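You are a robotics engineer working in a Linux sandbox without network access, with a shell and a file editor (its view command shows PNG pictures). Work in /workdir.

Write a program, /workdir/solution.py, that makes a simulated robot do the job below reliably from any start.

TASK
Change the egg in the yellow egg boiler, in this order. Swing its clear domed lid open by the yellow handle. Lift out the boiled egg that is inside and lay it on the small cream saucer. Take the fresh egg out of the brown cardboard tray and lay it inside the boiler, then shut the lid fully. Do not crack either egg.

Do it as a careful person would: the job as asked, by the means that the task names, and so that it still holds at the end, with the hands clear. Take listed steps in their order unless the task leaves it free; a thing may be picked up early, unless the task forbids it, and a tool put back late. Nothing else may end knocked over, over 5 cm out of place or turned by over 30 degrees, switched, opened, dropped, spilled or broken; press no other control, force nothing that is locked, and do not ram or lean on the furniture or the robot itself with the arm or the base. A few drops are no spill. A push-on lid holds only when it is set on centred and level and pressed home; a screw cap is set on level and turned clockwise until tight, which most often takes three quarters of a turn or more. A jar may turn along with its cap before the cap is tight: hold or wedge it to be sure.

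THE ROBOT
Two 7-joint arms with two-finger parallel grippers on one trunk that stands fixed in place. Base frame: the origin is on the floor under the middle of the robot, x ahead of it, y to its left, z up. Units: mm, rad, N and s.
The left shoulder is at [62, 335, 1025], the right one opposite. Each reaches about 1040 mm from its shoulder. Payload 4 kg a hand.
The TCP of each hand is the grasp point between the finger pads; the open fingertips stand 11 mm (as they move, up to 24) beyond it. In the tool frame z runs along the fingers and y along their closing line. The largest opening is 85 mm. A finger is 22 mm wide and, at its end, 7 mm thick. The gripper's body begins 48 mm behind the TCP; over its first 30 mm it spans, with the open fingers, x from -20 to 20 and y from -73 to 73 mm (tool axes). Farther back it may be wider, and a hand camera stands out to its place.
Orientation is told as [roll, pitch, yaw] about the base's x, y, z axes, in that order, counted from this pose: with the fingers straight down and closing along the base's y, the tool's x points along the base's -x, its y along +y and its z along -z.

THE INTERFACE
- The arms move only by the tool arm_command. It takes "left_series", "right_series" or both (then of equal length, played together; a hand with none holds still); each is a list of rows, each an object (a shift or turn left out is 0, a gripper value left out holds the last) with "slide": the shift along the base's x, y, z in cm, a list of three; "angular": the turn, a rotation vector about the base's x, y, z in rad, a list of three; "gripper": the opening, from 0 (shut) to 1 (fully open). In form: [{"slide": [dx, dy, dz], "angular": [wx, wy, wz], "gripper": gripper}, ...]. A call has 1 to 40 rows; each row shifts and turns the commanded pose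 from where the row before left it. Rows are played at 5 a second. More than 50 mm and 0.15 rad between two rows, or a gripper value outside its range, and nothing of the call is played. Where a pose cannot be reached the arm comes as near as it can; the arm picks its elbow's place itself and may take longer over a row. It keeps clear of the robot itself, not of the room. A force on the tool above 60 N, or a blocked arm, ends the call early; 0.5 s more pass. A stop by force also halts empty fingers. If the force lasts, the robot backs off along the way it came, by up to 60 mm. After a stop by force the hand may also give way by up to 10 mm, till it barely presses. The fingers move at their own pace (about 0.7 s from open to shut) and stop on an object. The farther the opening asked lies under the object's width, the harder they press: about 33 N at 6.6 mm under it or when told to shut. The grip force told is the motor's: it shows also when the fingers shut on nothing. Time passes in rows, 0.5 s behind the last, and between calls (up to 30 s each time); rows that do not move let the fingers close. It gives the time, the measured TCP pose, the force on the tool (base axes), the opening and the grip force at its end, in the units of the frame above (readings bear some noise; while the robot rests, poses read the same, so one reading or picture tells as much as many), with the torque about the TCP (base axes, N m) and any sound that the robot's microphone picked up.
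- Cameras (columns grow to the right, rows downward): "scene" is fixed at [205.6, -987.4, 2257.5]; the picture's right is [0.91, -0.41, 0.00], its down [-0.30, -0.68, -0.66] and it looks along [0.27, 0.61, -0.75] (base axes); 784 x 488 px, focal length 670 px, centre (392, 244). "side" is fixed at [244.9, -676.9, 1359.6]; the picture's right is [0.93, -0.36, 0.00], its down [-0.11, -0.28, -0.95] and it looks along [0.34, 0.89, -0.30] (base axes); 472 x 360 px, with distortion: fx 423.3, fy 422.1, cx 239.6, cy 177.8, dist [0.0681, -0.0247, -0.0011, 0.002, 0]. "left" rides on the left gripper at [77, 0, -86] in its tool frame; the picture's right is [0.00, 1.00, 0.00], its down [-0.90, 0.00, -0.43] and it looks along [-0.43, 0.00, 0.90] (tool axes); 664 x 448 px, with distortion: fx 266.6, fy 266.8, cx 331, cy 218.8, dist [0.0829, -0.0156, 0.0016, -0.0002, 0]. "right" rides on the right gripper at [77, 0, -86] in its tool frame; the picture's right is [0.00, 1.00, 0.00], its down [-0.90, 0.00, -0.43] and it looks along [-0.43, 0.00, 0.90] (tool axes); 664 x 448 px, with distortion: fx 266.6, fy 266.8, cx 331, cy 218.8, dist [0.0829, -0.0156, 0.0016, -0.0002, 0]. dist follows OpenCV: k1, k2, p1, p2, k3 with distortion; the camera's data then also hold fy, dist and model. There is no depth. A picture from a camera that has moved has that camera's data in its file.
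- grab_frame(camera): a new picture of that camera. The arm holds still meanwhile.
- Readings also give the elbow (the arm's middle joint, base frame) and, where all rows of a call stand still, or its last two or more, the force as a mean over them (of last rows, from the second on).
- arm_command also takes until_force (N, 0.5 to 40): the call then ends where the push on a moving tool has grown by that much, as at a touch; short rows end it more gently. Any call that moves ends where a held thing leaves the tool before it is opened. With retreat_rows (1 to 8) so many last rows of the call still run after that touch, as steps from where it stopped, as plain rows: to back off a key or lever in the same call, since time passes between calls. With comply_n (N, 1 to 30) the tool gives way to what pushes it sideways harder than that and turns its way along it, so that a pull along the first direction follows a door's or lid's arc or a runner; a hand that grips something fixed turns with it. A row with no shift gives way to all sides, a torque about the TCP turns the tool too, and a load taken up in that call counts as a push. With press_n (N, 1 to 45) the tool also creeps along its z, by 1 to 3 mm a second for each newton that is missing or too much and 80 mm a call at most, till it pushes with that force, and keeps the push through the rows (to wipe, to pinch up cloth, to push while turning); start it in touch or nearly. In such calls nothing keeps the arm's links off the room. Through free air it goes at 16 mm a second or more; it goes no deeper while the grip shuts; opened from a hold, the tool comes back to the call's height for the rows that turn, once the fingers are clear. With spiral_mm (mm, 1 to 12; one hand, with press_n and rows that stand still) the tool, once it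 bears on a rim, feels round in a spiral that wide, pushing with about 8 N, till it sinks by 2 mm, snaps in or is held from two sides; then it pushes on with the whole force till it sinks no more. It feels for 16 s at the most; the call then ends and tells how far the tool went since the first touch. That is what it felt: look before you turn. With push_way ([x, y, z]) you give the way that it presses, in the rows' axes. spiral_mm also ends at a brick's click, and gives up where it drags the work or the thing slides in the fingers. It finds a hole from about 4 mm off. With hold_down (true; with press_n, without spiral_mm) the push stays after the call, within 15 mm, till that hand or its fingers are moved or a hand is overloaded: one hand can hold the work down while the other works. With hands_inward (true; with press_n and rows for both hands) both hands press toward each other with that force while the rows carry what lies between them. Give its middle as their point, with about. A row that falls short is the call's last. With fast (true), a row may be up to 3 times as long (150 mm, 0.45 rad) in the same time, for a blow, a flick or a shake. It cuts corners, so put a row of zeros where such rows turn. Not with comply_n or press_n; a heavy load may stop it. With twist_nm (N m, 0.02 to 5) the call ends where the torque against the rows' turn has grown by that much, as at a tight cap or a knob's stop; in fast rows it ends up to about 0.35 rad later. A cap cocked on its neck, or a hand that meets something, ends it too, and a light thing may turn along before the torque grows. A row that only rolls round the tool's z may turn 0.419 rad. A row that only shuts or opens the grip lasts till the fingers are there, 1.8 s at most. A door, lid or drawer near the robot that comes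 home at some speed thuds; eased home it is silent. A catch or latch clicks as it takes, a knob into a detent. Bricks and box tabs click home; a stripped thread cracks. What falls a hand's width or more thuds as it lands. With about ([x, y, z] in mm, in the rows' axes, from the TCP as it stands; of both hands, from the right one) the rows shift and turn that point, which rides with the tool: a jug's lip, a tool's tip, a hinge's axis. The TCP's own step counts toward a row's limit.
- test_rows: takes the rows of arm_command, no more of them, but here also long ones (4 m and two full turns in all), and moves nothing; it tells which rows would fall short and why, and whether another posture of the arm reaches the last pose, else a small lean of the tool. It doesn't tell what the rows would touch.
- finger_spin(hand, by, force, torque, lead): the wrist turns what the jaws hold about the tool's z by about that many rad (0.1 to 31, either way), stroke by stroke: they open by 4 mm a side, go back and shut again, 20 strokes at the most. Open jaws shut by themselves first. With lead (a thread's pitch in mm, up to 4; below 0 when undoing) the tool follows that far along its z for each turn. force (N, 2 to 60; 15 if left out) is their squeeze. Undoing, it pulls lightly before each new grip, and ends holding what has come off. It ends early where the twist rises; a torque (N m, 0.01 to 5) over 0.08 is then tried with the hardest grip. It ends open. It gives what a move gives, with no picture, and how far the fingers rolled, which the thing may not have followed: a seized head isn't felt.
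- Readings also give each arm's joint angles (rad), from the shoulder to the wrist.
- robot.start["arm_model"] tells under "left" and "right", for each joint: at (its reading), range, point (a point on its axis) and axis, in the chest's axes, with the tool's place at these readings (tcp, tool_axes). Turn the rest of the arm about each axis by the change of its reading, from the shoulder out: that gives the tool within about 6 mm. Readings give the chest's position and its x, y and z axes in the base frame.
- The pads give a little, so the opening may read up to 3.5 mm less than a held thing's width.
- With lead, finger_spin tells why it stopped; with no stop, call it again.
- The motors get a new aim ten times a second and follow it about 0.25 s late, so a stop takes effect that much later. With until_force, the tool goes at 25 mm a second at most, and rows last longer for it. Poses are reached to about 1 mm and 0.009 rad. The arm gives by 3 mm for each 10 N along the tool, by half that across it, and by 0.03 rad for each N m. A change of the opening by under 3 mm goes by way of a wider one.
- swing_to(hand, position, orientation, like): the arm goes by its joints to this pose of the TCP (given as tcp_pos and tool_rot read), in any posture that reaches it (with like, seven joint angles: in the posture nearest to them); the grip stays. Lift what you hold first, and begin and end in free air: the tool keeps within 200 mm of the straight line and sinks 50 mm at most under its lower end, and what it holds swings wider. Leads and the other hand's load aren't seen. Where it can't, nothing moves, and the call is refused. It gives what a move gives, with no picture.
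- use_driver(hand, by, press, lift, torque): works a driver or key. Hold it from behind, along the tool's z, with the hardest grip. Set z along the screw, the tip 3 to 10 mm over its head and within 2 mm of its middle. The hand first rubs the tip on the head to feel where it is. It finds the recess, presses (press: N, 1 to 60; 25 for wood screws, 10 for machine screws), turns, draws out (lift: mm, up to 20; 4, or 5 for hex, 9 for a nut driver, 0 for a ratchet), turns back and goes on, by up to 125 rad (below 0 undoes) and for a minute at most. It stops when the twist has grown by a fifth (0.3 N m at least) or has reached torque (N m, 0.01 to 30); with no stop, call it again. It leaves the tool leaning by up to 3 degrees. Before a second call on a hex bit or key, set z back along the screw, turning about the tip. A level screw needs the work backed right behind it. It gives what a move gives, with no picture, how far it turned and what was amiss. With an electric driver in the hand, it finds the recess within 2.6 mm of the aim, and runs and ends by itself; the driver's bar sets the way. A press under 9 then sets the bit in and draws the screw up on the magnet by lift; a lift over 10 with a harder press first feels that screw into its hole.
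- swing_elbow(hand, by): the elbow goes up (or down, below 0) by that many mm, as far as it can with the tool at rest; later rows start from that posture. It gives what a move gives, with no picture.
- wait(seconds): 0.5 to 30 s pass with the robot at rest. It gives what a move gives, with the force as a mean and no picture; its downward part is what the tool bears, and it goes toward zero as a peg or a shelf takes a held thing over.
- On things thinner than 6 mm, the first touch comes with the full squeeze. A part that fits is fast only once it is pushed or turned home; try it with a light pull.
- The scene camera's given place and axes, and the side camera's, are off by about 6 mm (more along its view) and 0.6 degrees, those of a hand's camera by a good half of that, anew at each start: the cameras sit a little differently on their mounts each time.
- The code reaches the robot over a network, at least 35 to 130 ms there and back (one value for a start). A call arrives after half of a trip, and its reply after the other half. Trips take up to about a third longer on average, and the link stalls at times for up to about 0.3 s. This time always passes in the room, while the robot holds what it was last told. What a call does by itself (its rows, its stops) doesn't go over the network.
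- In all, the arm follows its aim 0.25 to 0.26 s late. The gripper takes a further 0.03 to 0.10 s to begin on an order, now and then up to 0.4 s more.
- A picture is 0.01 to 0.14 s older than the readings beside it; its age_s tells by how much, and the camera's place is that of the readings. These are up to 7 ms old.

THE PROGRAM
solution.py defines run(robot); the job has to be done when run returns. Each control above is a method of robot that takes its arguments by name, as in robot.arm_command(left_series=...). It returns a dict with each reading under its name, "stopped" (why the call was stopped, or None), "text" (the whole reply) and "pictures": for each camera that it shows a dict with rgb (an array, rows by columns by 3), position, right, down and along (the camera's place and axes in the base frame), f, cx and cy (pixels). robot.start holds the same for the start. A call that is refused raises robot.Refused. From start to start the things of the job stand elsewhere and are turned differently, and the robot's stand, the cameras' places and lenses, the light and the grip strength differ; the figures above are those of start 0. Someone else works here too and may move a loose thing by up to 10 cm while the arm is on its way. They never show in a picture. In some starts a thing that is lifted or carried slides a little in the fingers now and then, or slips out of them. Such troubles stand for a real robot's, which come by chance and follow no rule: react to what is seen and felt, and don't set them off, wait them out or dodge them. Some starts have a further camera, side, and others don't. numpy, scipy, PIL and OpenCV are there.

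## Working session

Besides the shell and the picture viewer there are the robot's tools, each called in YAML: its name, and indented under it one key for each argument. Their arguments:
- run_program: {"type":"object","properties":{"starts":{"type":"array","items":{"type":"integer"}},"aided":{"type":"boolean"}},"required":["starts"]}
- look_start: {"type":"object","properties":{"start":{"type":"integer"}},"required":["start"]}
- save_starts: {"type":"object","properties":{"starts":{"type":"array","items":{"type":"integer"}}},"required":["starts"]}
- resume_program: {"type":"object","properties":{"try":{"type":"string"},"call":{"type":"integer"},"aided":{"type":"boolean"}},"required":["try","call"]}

Start 0 reads:
clock: 0.0
left_tcp_pos: [334.2, 172.5, 1235.5]
left_tool_rot: [0.0, 0.0, 0.0]
left_force: [0.5, -0.7, -0.5]
left_torque: [0.0, 0.01, 0.01]
left_width: 85.3
left_gripper_force: 0.0
left_joint angles: [0.476, 0.044, -0.044, 1.204, 0.002, 1.894, 2.623]
left_elbow: [76.6, 326.1, 1445.8]
right_tcp_pos: [356.1, -121.4, 1235.5]
right_tool_rot: [0.0, 0.0, 0.0]
right_force: [0.2, -0.5, -0.1]
right_torque: [-0.04, 0.03, -0.01]
right_width: 85.1
right_gripper_force: 0.0
right_joint angles: [0.543, 0.159, -0.087, 1.073, 0.016, 1.909, 2.517]
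right_elbow: [117.9, -302.1, 1441.0]
chest position: [0.2, -0.1, 1024.9]
chest axes: [[1.0, 0.0, 0.0], [0.0, 1.0, 0.0], [0.0, 0.0, 1.0]]
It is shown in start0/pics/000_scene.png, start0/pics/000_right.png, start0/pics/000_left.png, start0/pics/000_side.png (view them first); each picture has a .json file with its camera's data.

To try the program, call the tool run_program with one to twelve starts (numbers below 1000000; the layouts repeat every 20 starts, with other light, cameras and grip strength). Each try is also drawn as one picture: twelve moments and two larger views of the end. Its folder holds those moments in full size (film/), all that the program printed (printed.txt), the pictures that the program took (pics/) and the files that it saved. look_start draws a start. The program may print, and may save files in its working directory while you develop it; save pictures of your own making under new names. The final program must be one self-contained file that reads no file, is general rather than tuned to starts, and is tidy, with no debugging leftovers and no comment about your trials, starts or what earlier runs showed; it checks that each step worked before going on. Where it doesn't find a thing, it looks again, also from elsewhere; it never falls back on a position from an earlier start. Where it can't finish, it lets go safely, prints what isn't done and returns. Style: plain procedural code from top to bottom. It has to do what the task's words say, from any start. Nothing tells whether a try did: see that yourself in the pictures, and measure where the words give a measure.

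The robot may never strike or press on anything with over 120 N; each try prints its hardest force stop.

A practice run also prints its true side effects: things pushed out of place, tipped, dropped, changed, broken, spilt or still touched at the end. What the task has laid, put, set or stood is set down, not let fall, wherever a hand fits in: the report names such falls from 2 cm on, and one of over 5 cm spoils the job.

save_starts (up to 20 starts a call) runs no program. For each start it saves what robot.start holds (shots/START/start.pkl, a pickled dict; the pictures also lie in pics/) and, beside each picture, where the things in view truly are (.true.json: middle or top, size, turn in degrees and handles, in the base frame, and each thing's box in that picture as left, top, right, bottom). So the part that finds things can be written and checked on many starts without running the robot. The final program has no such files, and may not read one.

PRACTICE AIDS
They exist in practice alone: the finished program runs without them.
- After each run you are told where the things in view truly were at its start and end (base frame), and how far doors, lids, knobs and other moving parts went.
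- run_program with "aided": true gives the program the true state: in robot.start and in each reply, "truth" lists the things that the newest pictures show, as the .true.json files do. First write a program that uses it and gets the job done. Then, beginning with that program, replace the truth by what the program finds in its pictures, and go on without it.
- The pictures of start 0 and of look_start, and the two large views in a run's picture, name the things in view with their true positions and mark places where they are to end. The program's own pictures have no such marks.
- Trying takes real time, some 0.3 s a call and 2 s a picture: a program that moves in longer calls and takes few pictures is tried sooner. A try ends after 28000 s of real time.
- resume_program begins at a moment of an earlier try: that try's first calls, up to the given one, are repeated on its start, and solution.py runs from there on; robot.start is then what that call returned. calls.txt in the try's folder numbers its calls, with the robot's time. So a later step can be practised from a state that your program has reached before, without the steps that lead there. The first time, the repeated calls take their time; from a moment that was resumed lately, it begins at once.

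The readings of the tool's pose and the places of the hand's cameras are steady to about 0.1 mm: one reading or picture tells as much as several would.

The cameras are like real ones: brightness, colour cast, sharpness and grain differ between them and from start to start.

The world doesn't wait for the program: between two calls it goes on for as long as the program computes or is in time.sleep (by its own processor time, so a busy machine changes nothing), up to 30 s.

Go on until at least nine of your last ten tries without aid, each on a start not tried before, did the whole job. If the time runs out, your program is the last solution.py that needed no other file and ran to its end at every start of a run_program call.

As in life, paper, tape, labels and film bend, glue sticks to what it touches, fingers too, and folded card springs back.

```bash
cd /workdir; ls -laR . | head -60; cat start0/pics/*.json | head -200
```

```text
.:
total 16
drwxr-xr-x  4 agent agent 4096 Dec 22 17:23 .
drwxr-xr-x 22 root  root  4096 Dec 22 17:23 ..
drwxr-xr-x  2 agent agent 4096 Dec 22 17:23 pics
drwxr-xr-x  3 agent agent 4096 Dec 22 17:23 start0

./pics:
total 8
drwxr-xr-x 2 agent agent 4096 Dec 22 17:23 .
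drwxr-xr-x 4 agent agent 4096 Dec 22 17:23 ..

./start0:
total 12
drwxr-xr-x 3 agent agent 4096 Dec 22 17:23 .
drwxr-xr-x 4 agent agent 4096 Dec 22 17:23 ..
drwxr-xr-x 2 agent agent 4096 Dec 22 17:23 pics

./start0/pics:
total 1548
drwxr-xr-x 2 agent agent   4096 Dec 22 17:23 .
drwxr-xr-x 3 agent agent   4096 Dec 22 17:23 ..
-rw-r--r-- 1 agent agent    274 Jan  1  1970 000_left.json
-rw-r--r-- 1 agent agent 367727 Jan  1  1970 000_left.png
-rw-r--r-- 1 agent agent    275 Jan  1  1970 000_right.json
-rw-r--r-- 1 agent agent 369204 Jan  1  1970 000_right.png
-rw-r--r-- 1 agent agent    195 Jan  1  1970 000_scene.json
-rw-r--r-- 1 agent agent 555064 Jan  1  1970 000_scene.png
-rw-r--r-- 1 agent agent    274 Jan  1  1970 000_side.json
-rw-r--r-- 1 agent agent 259232 Jan  1  1970 000_side.png
{"position": [257.3, 172.1, 1321.1], "right": [0.0008, 1.0, -0.0009], "down": [0.9021, -0.0004, 0.4315], "along": [0.4315, -0.0011, -0.9021], "f": 266.6, "cx": 331.0, "cy": 218.8, "fy": 266.8, "dist": [0.0829, -0.0156, 0.0016, -0.0002, 0], "model": "radial", "age_s": 0.084}{"position": [278.5, -121.3, 1321.5], "right": [0.0004, 1.0, -0.0004], "down": [0.9018, -0.0002, 0.4321], "along": [0.4321, -0.0005, -0.9018], "f": 266.6, "cx": 331.0, "cy": 218.8, "fy": 266.8, "dist": [0.0829, -0.0156, 0.0016, -0.0002, 0], "model": "radial", "age_s": 0.108}{"position": [205.6, -987.4, 2257.5], "right": [0.913, -0.408, 0.0], "down": [-0.3049, -0.6821, -0.6647], "along": [0.2712, 0.6068, -0.7471], "f": 670.4, "cx": 392.0, "cy": 244.0, "age_s": 0.104}{"position": [244.9, -676.9, 1359.6], "right": [0.9346, -0.3557, 0.0], "down": [-0.1062, -0.2791, -0.9544], "along": [0.3395, 0.892, -0.2986], "f": 423.3, "cx": 239.6, "cy": 177.8, "fy": 422.1, "dist": [0.0681, -0.0247, -0.0011, 0.002, 0], "model": "radial",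 "age_s": 0.097}
```

View /workdir/start0/pics/000_scene.png

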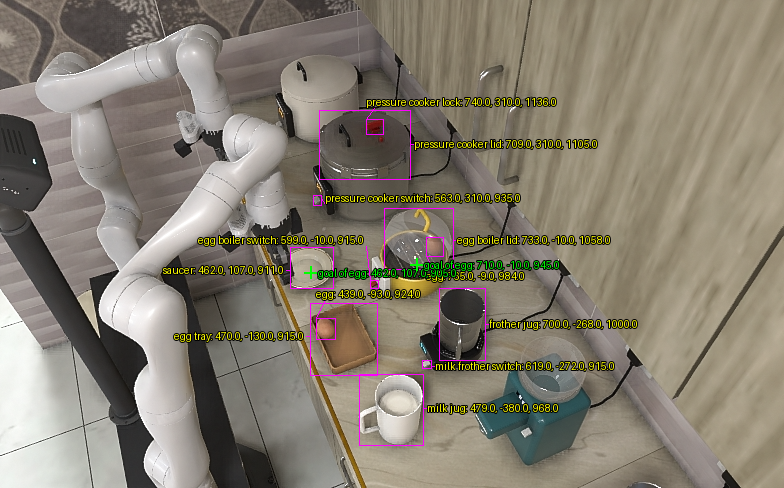

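View /workdir/start0/pics/000_right.png

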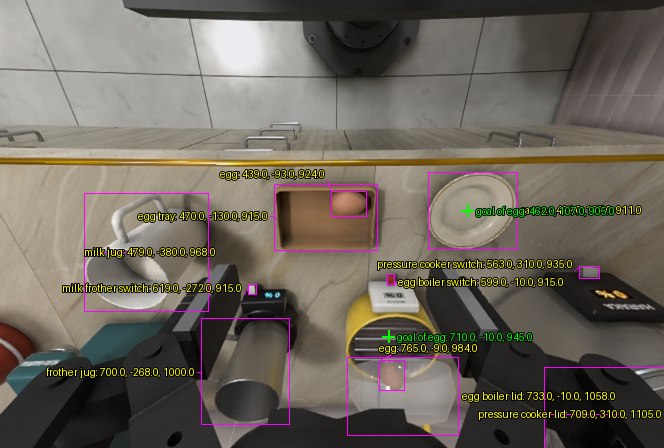

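View /workdir/start0/pics/000_left.png

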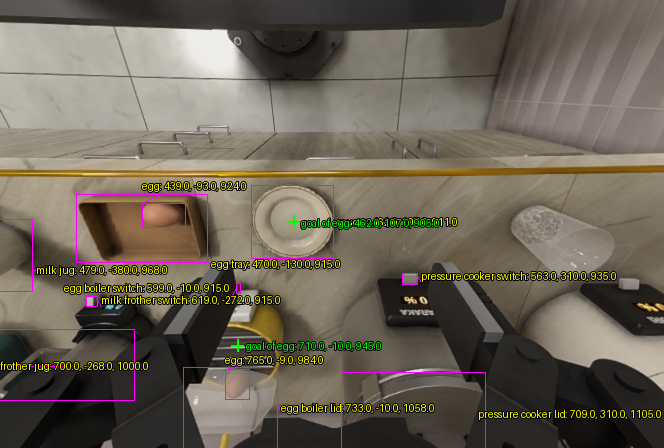

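View /workdir/start0/pics/000_side.png

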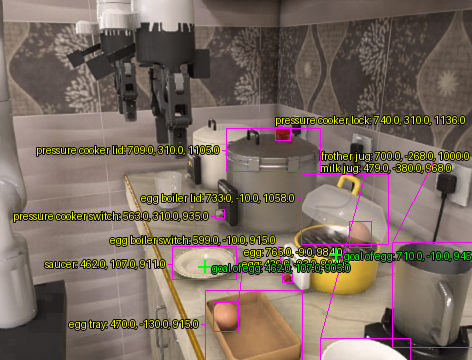

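save_starts:
  starts: [0,1,2,3,4,5,6,7,8,9,10,11,12,13,14,15,16,17,18,19]

```text
shots/0: start.pkl, pics/000_scene.true.json, pics/000_right.true.json, pics/000_left.true.json, pics/000_side.true.json
shots/1: start.pkl, pics/000_scene.true.json, pics/000_right.true.json, pics/000_left.true.json, pics/000_side.true.json
shots/2: start.pkl, pics/000_scene.true.json, pics/000_right.true.json, pics/000_left.true.json, pics/000_side.true.json
shots/3: start.pkl, pics/000_scene.true.json, pics/000_right.true.json, pics/000_left.true.json, pics/000_side.true.json
shots/4: start.pkl, pics/000_scene.true.json, pics/000_right.true.json, pics/000_left.true.json, pics/000_side.true.json
shots/5: start.pkl, pics/000_scene.true.json, pics/000_right.true.json, pics/000_left.true.json, pics/000_side.true.json
shots/6: start.pkl, pics/000_scene.true.json, pics/000_right.true.json, pics/000_left.true.json, pics/000_side.true.json
shots/7: start.pkl, pics/000_scene.true.json, pics/000_right.true.json, pics/000_left.true.json, pics/000_side.true.json
shots/8: start.pkl, pics/000_scene.true.json, pics/000_right.true.json, pics/000_left.true.json, pics/000_side.true.json
shots/9: start.pkl, pics/000_scene.true.json, pics/000_right.true.json, pics/000_left.true.json, pics/000_side.true.json
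shots/10: start.pkl, pics/000_scene.true.json, pics/000_right.true.json, pics/000_left.true.json, pics/000_side.true.json
shots/11: start.pkl, pics/000_scene.true.json, pics/000_right.true.json, pics/000_left.true.json, pics/000_side.true.json
shots/12: start.pkl, pics/000_scene.true.json, pics/000_right.true.json, pics/000_left.true.json, pics/000_side.true.json
shots/13: start.pkl, pics/000_scene.true.json, pics/000_right.true.json, pics/000_left.true.json, pics/000_side.true.json
shots/14: start.pkl, pics/000_scene.true.json, pics/000_right.true.json, pics/000_left.true.json, pics/000_side.true.json
shots/15: start.pkl, pics/000_scene.true.json, pics/000_right.true.json, pics/000_left.true.json, pics/000_side.true.json
shots/16: start.pkl, pics/000_scene.true.json, pics/000_right.true.json, pics/000_left.true.json, pics/000_side.true.json
shots/17: start.pkl, pics/000_scene.true.json, pics/000_right.true.json, pics/000_left.true.json, pics/000_side.true.json
shots/18: start.pkl, pics/000_scene.true.json, pics/000_right.true.json, pics/000_left.true.json, pics/000_side.true.json
shots/19: start.pkl, pics/000_scene.true.json, pics/000_right.true.json, pics/000_left.true.json, pics/000_side.true.json
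```

```bash
cd /workdir; ls -R shots | head -40; nproc; free -g; python3 -c "import cv2,scipy,numpy,sys;print(cv2.__version__,scipy.__version__,numpy.__version__,sys.version)"; pip list 2>/dev/null
```

```text
shots:
0
1
10
11
12
13
14
15
16
17
18
19
2
3
4
5
6
7
8
9

shots/0:
pics
start.pkl

shots/0/pics:
000_left.json
000_left.png
000_left.true.json
000_right.json
000_right.png
000_right.true.json
000_scene.json
000_scene.png
000_scene.true.json
000_side.json
000_side.png
000_side.true.json

2
               total        used        free      shared  buff/cache   available
Mem:               3           0           3           0           0           3
Swap:              0           0           0
4.12.0 1.16.1 2.3.5 3.13.15 (main, Aug  5 2026, 12:25:43) [GCC 15.3.0]
```

```bash
cd /workdir; cat shots/0/pics/000_scene.true.json; echo; python3 -c "
import pickle
s=pickle.load(open('shots/0/start.pkl','rb'))
for k,v in s.items():
    if k=='pictures':
        for c,p in v.items(): print(c,{a:(b if a!='rgb' else b.shape) for a,b in p.items()})
    else: print(k,repr(v))
"
```

```text
{"time_s": 0.0, "things": [{"name": "egg boiler lid", "centre": [733.0, -10.0, 1058.0], "handles": [[733.0, -10.0, 1108.0]], "moves": "turns", "axis": [0.0, 1.0, 0.0], "pivot": [804.0, -10.0, 980.0], "now": 22.7, "shut_open": [0.0, 100.0], "box": [384, 208, 453, 269]}, {"name": "egg", "centre": [765.0, -9.0, 984.0], "size": [43.0, 43.0, 57.0], "yaw": 85.0, "tilt": 21, "foot_top_z": [949.0, 1020.0], "box": [426, 237, 443, 256]}, {"name": "saucer", "top": [462.0, 107.0, 905.0], "size": [63.0, 63.0], "yaw": -160.0}, {"name": "egg", "centre": [439.0, -93.0, 924.0], "size": [43.0, 43.0, 57.0], "yaw": -20.0, "tilt": 96, "foot_top_z": [894.0, 954.0], "box": [316, 318, 335, 339]}, {"name": "egg boiler",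 "top": [710.0, -10.0, 945.0], "size": [116.0, 116.0], "yaw": -90.0}, {"name": "egg tray", "centre": [470.0, -130.0, 915.0], "size": [160.0, 110.0, 30.0], "yaw": 90.0, "tilt": 0, "foot_top_z": [900.0, 930.0], "box": [310, 303, 377, 375]}, {"name": "saucer", "centre": [462.0, 107.0, 911.0], "size": [136.0, 136.0, 22.0], "yaw": -160.0, "tilt": 0, "foot_top_z": [900.0, 922.0], "box": [290, 247, 333, 288]}, {"name": "milk jug", "centre": [479.0, -380.0, 968.0], "size": [137.0, 96.0, 135.0], "yaw": -180.0, "tilt": 0, "foot_top_z": [900.0, 1035.0], "box": [359, 374, 423, 445]}, {"name": "pressure cooker switch", "centre": [563.0, 310.0, 935.0], "handles": [[559.0, 310.0, 934.0]], "moves": "turns", "axis": [0.0, 1.0, 0.0], "pivot": [574.0, 310.0, 939.0], "now": -0.0, "shut_open": [0.0, 40.0], "box": [313, 195, 321, 205]}, {"name": "egg boiler switch", "centre": [599.0, -10.0, 915.0], "handles": [[595.0, -10.0, 914.0]], "moves": "turns", "axis": [0.0, 1.0, 0.0], "pivot": [610.0, -10.0, 919.0], "now": -0.0, "shut_open": [0.0, 40.0], "box": [370, 280, 378, 288]}, {"name": "pressure cooker lid", "centre": [709.0, 310.0, 1105.0], "handles": [[656.0, 310.0, 1149.0]], "moves": "turns", "axis": [0.0, 1.0, 0.0], "pivot": [838.0, 310.0, 1095.0], "now": -0.0, "shut_open": [0.0, 98.0], "box": [319, 110, 410, 179]}, {"name": "pressure cooker lock", "centre": [740.0, 310.0, 1136.0], "handles": [[740.0, 310.0, 1144.0]], "moves": "turns", "axis": [0.0, 0.0, -1.0], "pivot": [740.0, 310.0, 1124.0], "now": 0.0, "shut_open": [0.0, 90.0], "box": [366, 119, 383, 134]}, {"name": "milk frother switch", "centre": [619.0, -272.0, 915.0], "handles": [[615.0, -272.0, 914.0]], "moves": "turns", "axis": [0.0, 1.0, 0.0], "pivot": [630.0, -272.0, 919.0], "now": -0.0, "shut_open": [0.0, 40.0], "box": [422, 360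, 431, 368]}, {"name": "frother jug", "centre": [700.0, -268.0, 1000.0], "size": [141.0, 100.0, 120.0], "yaw": -120.0, "tilt": 0, "foot_top_z": [940.0, 1060.0], "box": [439, 288, 485, 360]}]}
stopped None
text 'clock: 0.0\nleft_tcp_pos: [334.2, 172.5, 1235.5]\nleft_tool_rot: [0.0, 0.0, 0.0]\nleft_force: [0.5, -0.7, -0.5]\nleft_torque: [0.0, 0.01, 0.01]\nleft_width: 85.3\nleft_gripper_force: 0.0\nleft_joint angles: [0.476, 0.044, -0.044, 1.204, 0.002, 1.894, 2.623]\nleft_elbow: [76.6, 326.1, 1445.8]\nright_tcp_pos: [356.1, -121.4, 1235.5]\nright_tool_rot: [0.0, 0.0, 0.0]\nright_force: [0.2, -0.5, -0.1]\nright_torque: [-0.04, 0.03, -0.01]\nright_width: 85.1\nright_gripper_force: 0.0\nright_joint angles: [0.543, 0.159, -0.087, 1.073, 0.016, 1.909, 2.517]\nright_elbow: [117.9, -302.1, 1441.0]\nchest position: [0.2, -0.1, 1024.9]\nchest axes: [[1.0, 0.0, 0.0], [0.0, 1.0, 0.0], [0.0, 0.0, 1.0]]'
clock 0.0
left_tcp_pos [334.2, 172.5, 1235.5]
left_tool_rot [0.0, 0.0, 0.0]
left_force [0.5, -0.7, -0.5]
left_torque [0.0, 0.01, 0.01]
left_width 85.3
left_gripper_force 0.0
left_joint angles [0.476, 0.044, -0.044, 1.204, 0.002, 1.894, 2.623]
left_elbow [76.6, 326.1, 1445.8]
right_tcp_pos [356.1, -121.4, 1235.5]
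right_tool_rot [0.0, 0.0, 0.0]
right_force [0.2, -0.5, -0.1]
right_torque [-0.04, 0.03, -0.01]
right_width 85.1
right_gripper_force 0.0
right_joint angles [0.543, 0.159, -0.087, 1.073, 0.016, 1.909, 2.517]
right_elbow [117.9, -302.1, 1441.0]
chest position [0.2, -0.1, 1024.9]
chest axes [[1.0, 0.0, 0.0], [0.0, 1.0, 0.0], [0.0, 0.0, 1.0]]
scene {'position': array([ 205.6, -987.4, 2257.5]), 'right': array([ 0.913, -0.408,  0.   ]), 'down': array([-0.3049, -0.6821, -0.6647]), 'along': array([ 0.2712,  0.6068, -0.7471]), 'f': 670.4, 'cx': 392.0, 'cy': 244.0, 'age_s': 0.104, 'rgb': (488, 784, 3)}
right {'position': array([ 278.5, -121.3, 1321.5]), 'right': array([ 4.e-04,  1.e+00, -4.e-04]), 'down': array([ 9.018e-01, -2.000e-04,  4.321e-01]), 'along': array([ 4.321e-01, -5.000e-04, -9.018e-01]), 'f': 266.6, 'cx': 331.0, 'cy': 218.8, 'fy': 266.8, 'dist': array([ 0.0829, -0.0156,  0.0016, -0.0002,  0.    ]), 'model': 'radial', 'age_s': 0.108, 'rgb': (448, 664, 3)}
left {'position': array([ 257.3,  172.1, 1321.1]), 'right': array([ 8.e-04,  1.e+00, -9.e-04]), 'down': array([ 9.021e-01, -4.000e-04,  4.315e-01]), 'along': array([ 0.4315, -0.0011, -0.9021]), 'f': 266.6, 'cx': 331.0, 'cy': 218.8, 'fy': 266.8, 'dist': array([ 0.0829, -0.0156,  0.0016, -0.0002,  0.    ]), 'model': 'radial', 'age_s': 0.084, 'rgb': (448, 664, 3)}
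side {'position': array([ 244.9, -676.9, 1359.6]), 'right': array([ 0.9346, -0.3557,  0.    ]), 'down': array([-0.1062, -0.2791, -0.9544]), 'along': array([ 0.3395,  0.892 , -0.2986]), 'f': 423.3, 'cx': 239.6, 'cy': 177.8, 'fy': 422.1, 'dist': array([ 0.0681, -0.0247, -0.0011,  0.002 ,  0.    ]), 'model': 'radial', 'age_s': 0.097, 'rgb': (360, 472, 3)}
arm_model {'left': {'at': [0.4756, 0.04416, -0.04433, 1.20393, 0.00192, 1.89351, 2.62236], 'range': [[-3.05433, 3.05433], [-2.19911, 2.19911], [-3.05433, 3.05433], [0.03491, 2.53073], [-3.05433, 3.05433], [-2.04204, 2.04204], [-3.05433, 3.05433]], 'point': [[60.0, 330.0, -128.4], [62.5, 334.8, 0.0], [73.7, 336.2, 210.2], [78.8, 326.4, 420.4], [247.2, 222.8, 486.5], [334.3, 172.8, 520.1], [334.2, 172.6, 352.6]], 'axis': [[0.0, 0.0, -1.0], [0.4579, 0.889, 0.0], [0.0393, -0.0202, 0.999], [0.4968, 0.8679, -0.002], [0.8234, -0.4706, 0.3171], [0.4963, 0.8682, -0.0001], [0.0, -0.0001, -1.0]], 'slides': [False, False, False, False, False, False, False], 'tcp': [334.2, 172.6, 210.6], 'tool_axes': [[-1.0, 0.0001, 0.0], [0.0001, 1.0, -0.0001], [0.0, -0.0001, -1.0]]}, 'right': {'at': [0.54297, 0.15935, -0.08814, 1.07303, 0.01484, 1.90922, 2.51642], 'range': [[-3.05433, 3.05433], [-2.19911, 2.19911], [-3.05433, 3.05433], [0.03491, 2.53073], [-3.05433, 3.05433], [-2.04204, 2.04204], [-3.05433, 3.05433]], 'point': [[60.0, -330.0, -128.4], [62.8, -334.6, 0.0], [94.7, -322.8, 207.7], [119.5, -300.4, 415.5], [275.1, -180.2, 484.9], [356.1, -121.6, 520.1], [356.0, -121.5, 352.7]], 'axis': [[0.0, 0.0, 1.0], [-0.5167, 0.8562, 0.0], [-0.1359, -0.082, -0.9873], [-0.589, 0.808, 0.014], [-0.7648, -0.5518, -0.3325], [-0.5851, 0.811, -0.0001], [-0.0004, -0.0002, 1.0]], 'slides': [False, False, False, False, False, False, False], 'tcp': [356.1, -121.4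, 210.6], 'tool_axes': [[-1.0, 0.0001, -0.0004], [0.0001, 1.0, 0.0002], [0.0004, 0.0002, -1.0]]}}
```

```bash
cd /workdir; mkdir -p tmp; python3 -c "
import cv2,numpy as np
for g in range(0,20,6):
    ims=[cv2.imread(f'shots/{i}/pics/000_scene.png') for i in range(g,min(20,g+6))]
    for i,im in enumerate(ims): cv2.putText(im,str(g+i),(10,30),0,1,(0,0,255),2)
    while len(ims)<6: ims.append(ims[0]*0)
    cv2.imwrite(f'tmp/sc{g}.png',np.vstack([np.hstack(ims[i:i+2]) for i in (0,2,4)]))
"
```

```text
(no output)
```

View /workdir/tmp/sc0.png

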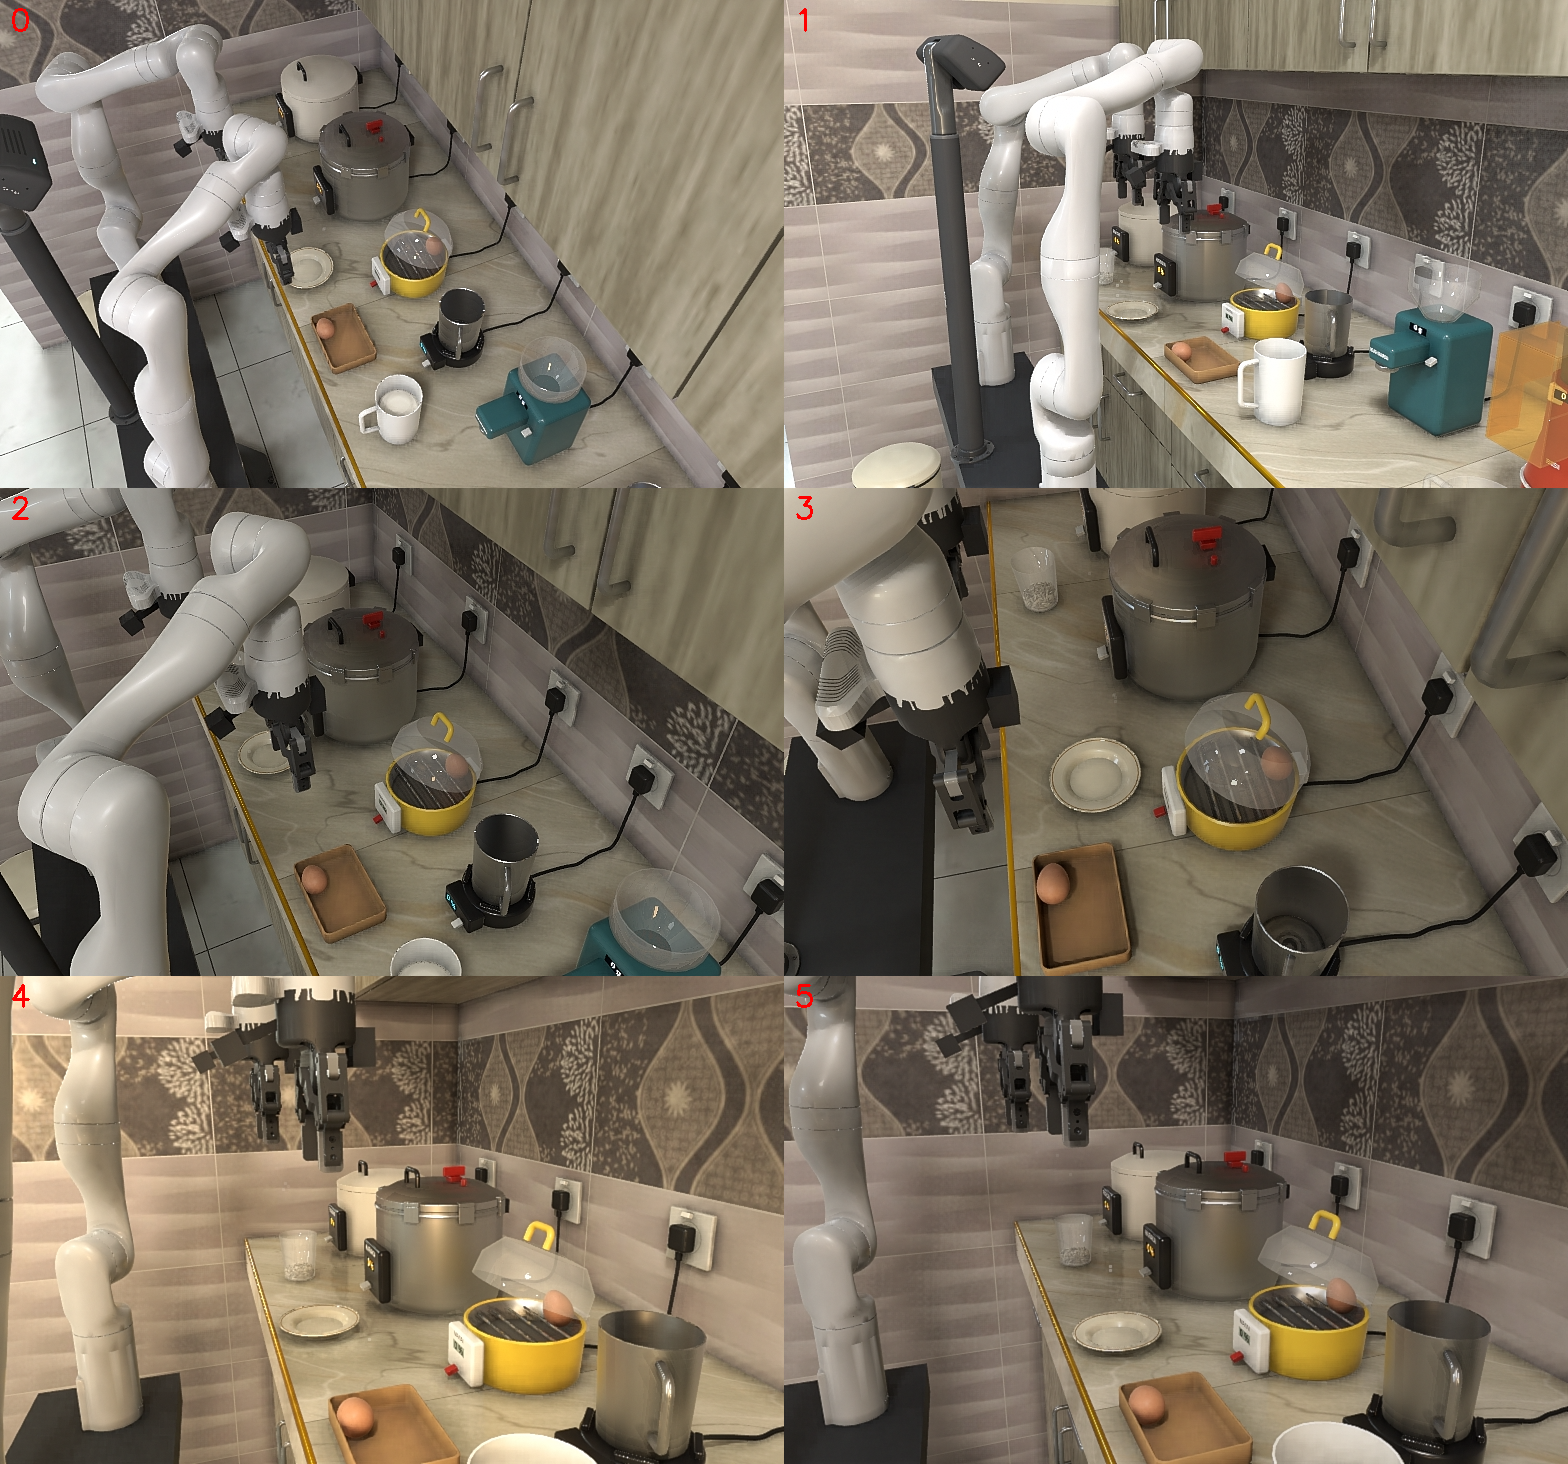

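View /workdir/tmp/sc6.png

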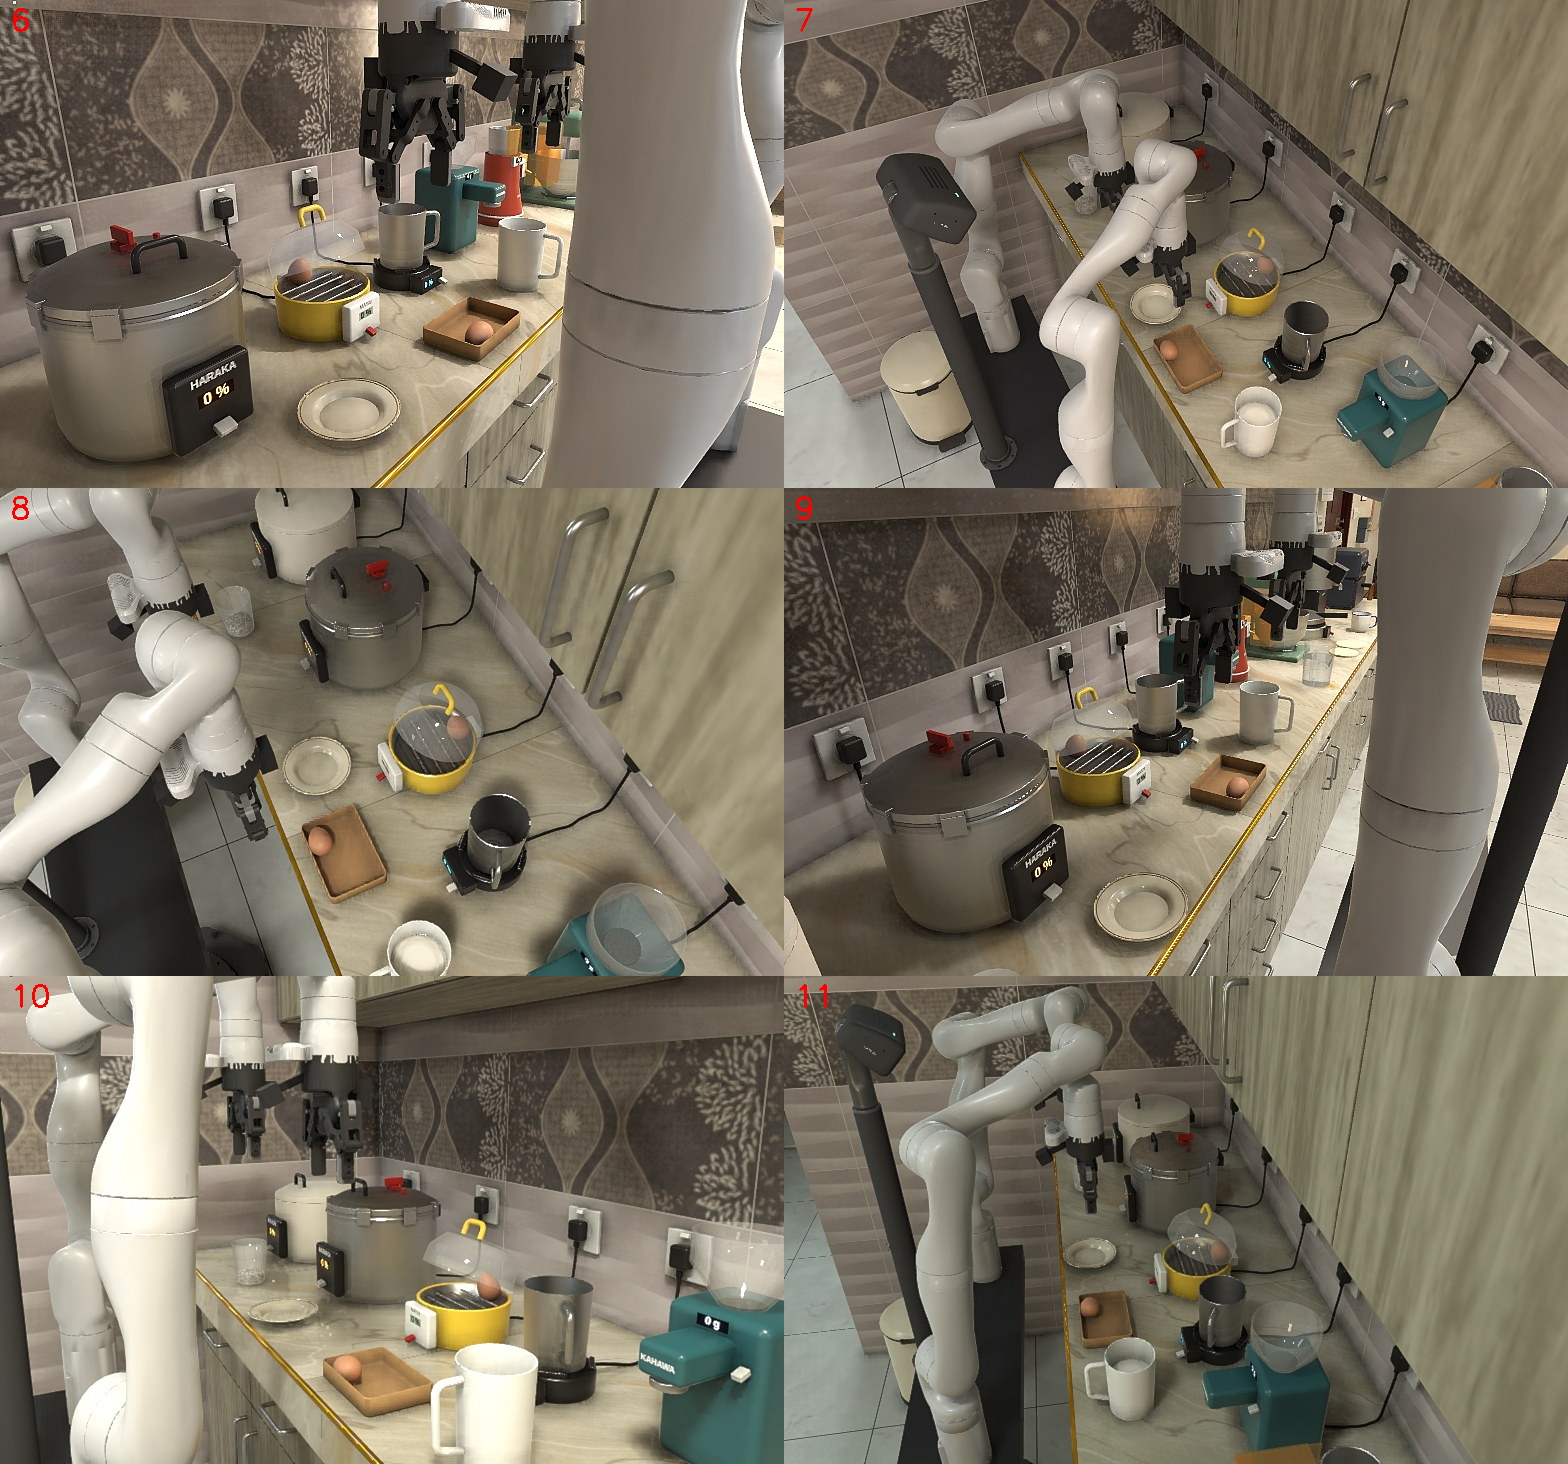

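View /workdir/tmp/sc12.png

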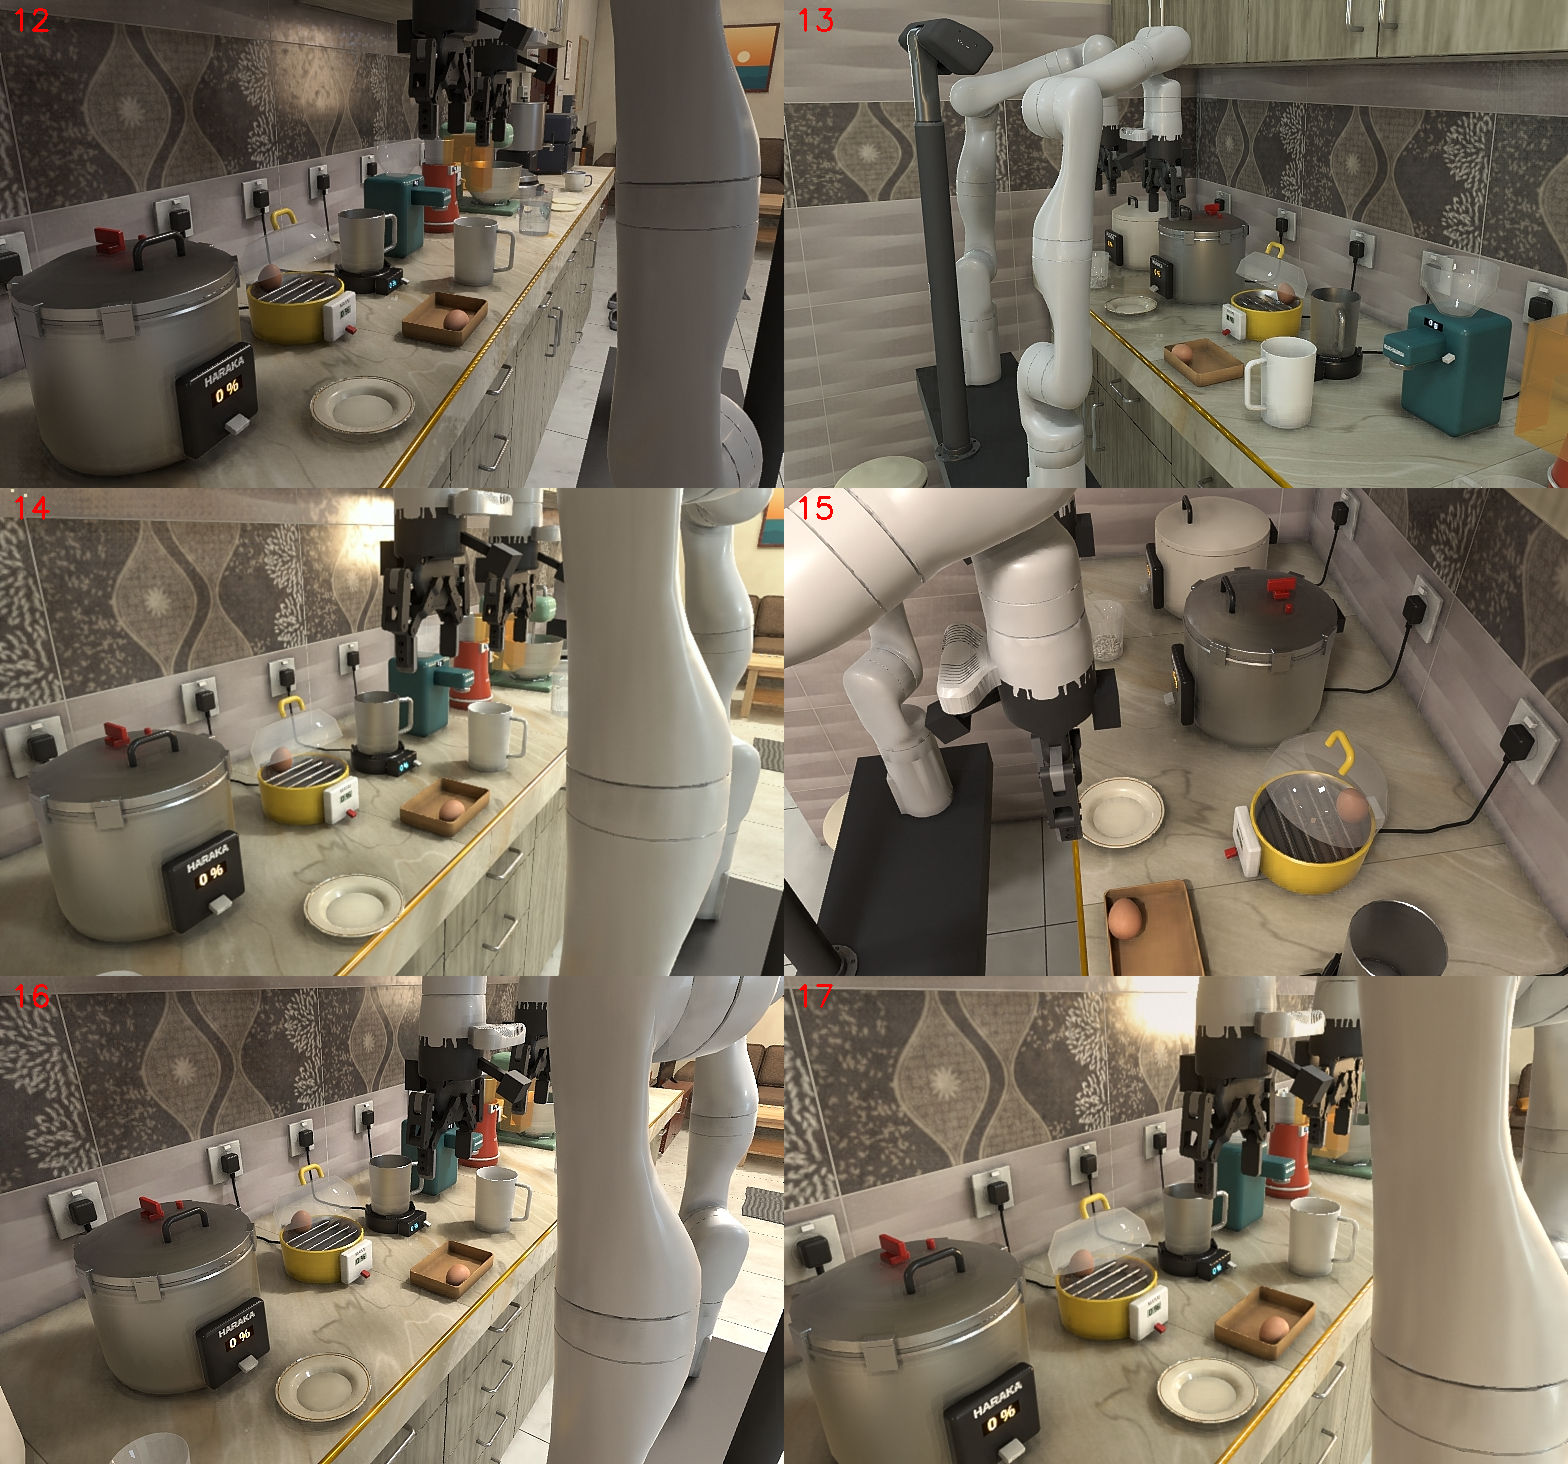

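```bash
cd /workdir; python3 -c "
import json,pickle
for i in range(20):
    s=pickle.load(open(f'shots/{i}/start.pkl','rb'))
    print('---',i,s['left_tcp_pos'],s['right_tcp_pos'],s['chest position'],[k for k in s if k in('side',)], s['scene']['position'])
    T={}
    for c in ('scene','left','right','side'):
        try: t=json.load(open(f'shots/{i}/pics/000_{c}.true.json'))['things']
        except: continue
        for x in t:
            x.pop('box',None); T[json.dumps(x)]=x
    for x in T.values():
        if x['name'] in('egg','egg boiler lid','egg boiler','egg tray') or (x['name']=='saucer' and 'top' in x): print('  ',' '.join(f'{v}' if k=='name' else f'{k}={v}' for k,v in x.items() if k not in('moves','shut_open','size')))
"
```

```text
Traceback (most recent call last):
  File "<string>", line 5, in <module>
    print('---',i,s['left_tcp_pos'],s['right_tcp_pos'],s['chest position'],[k for k in s if k in('side',)], s['scene']['position'])
                                                                                                            ~^^^^^^^^^
KeyError: 'scene'
```

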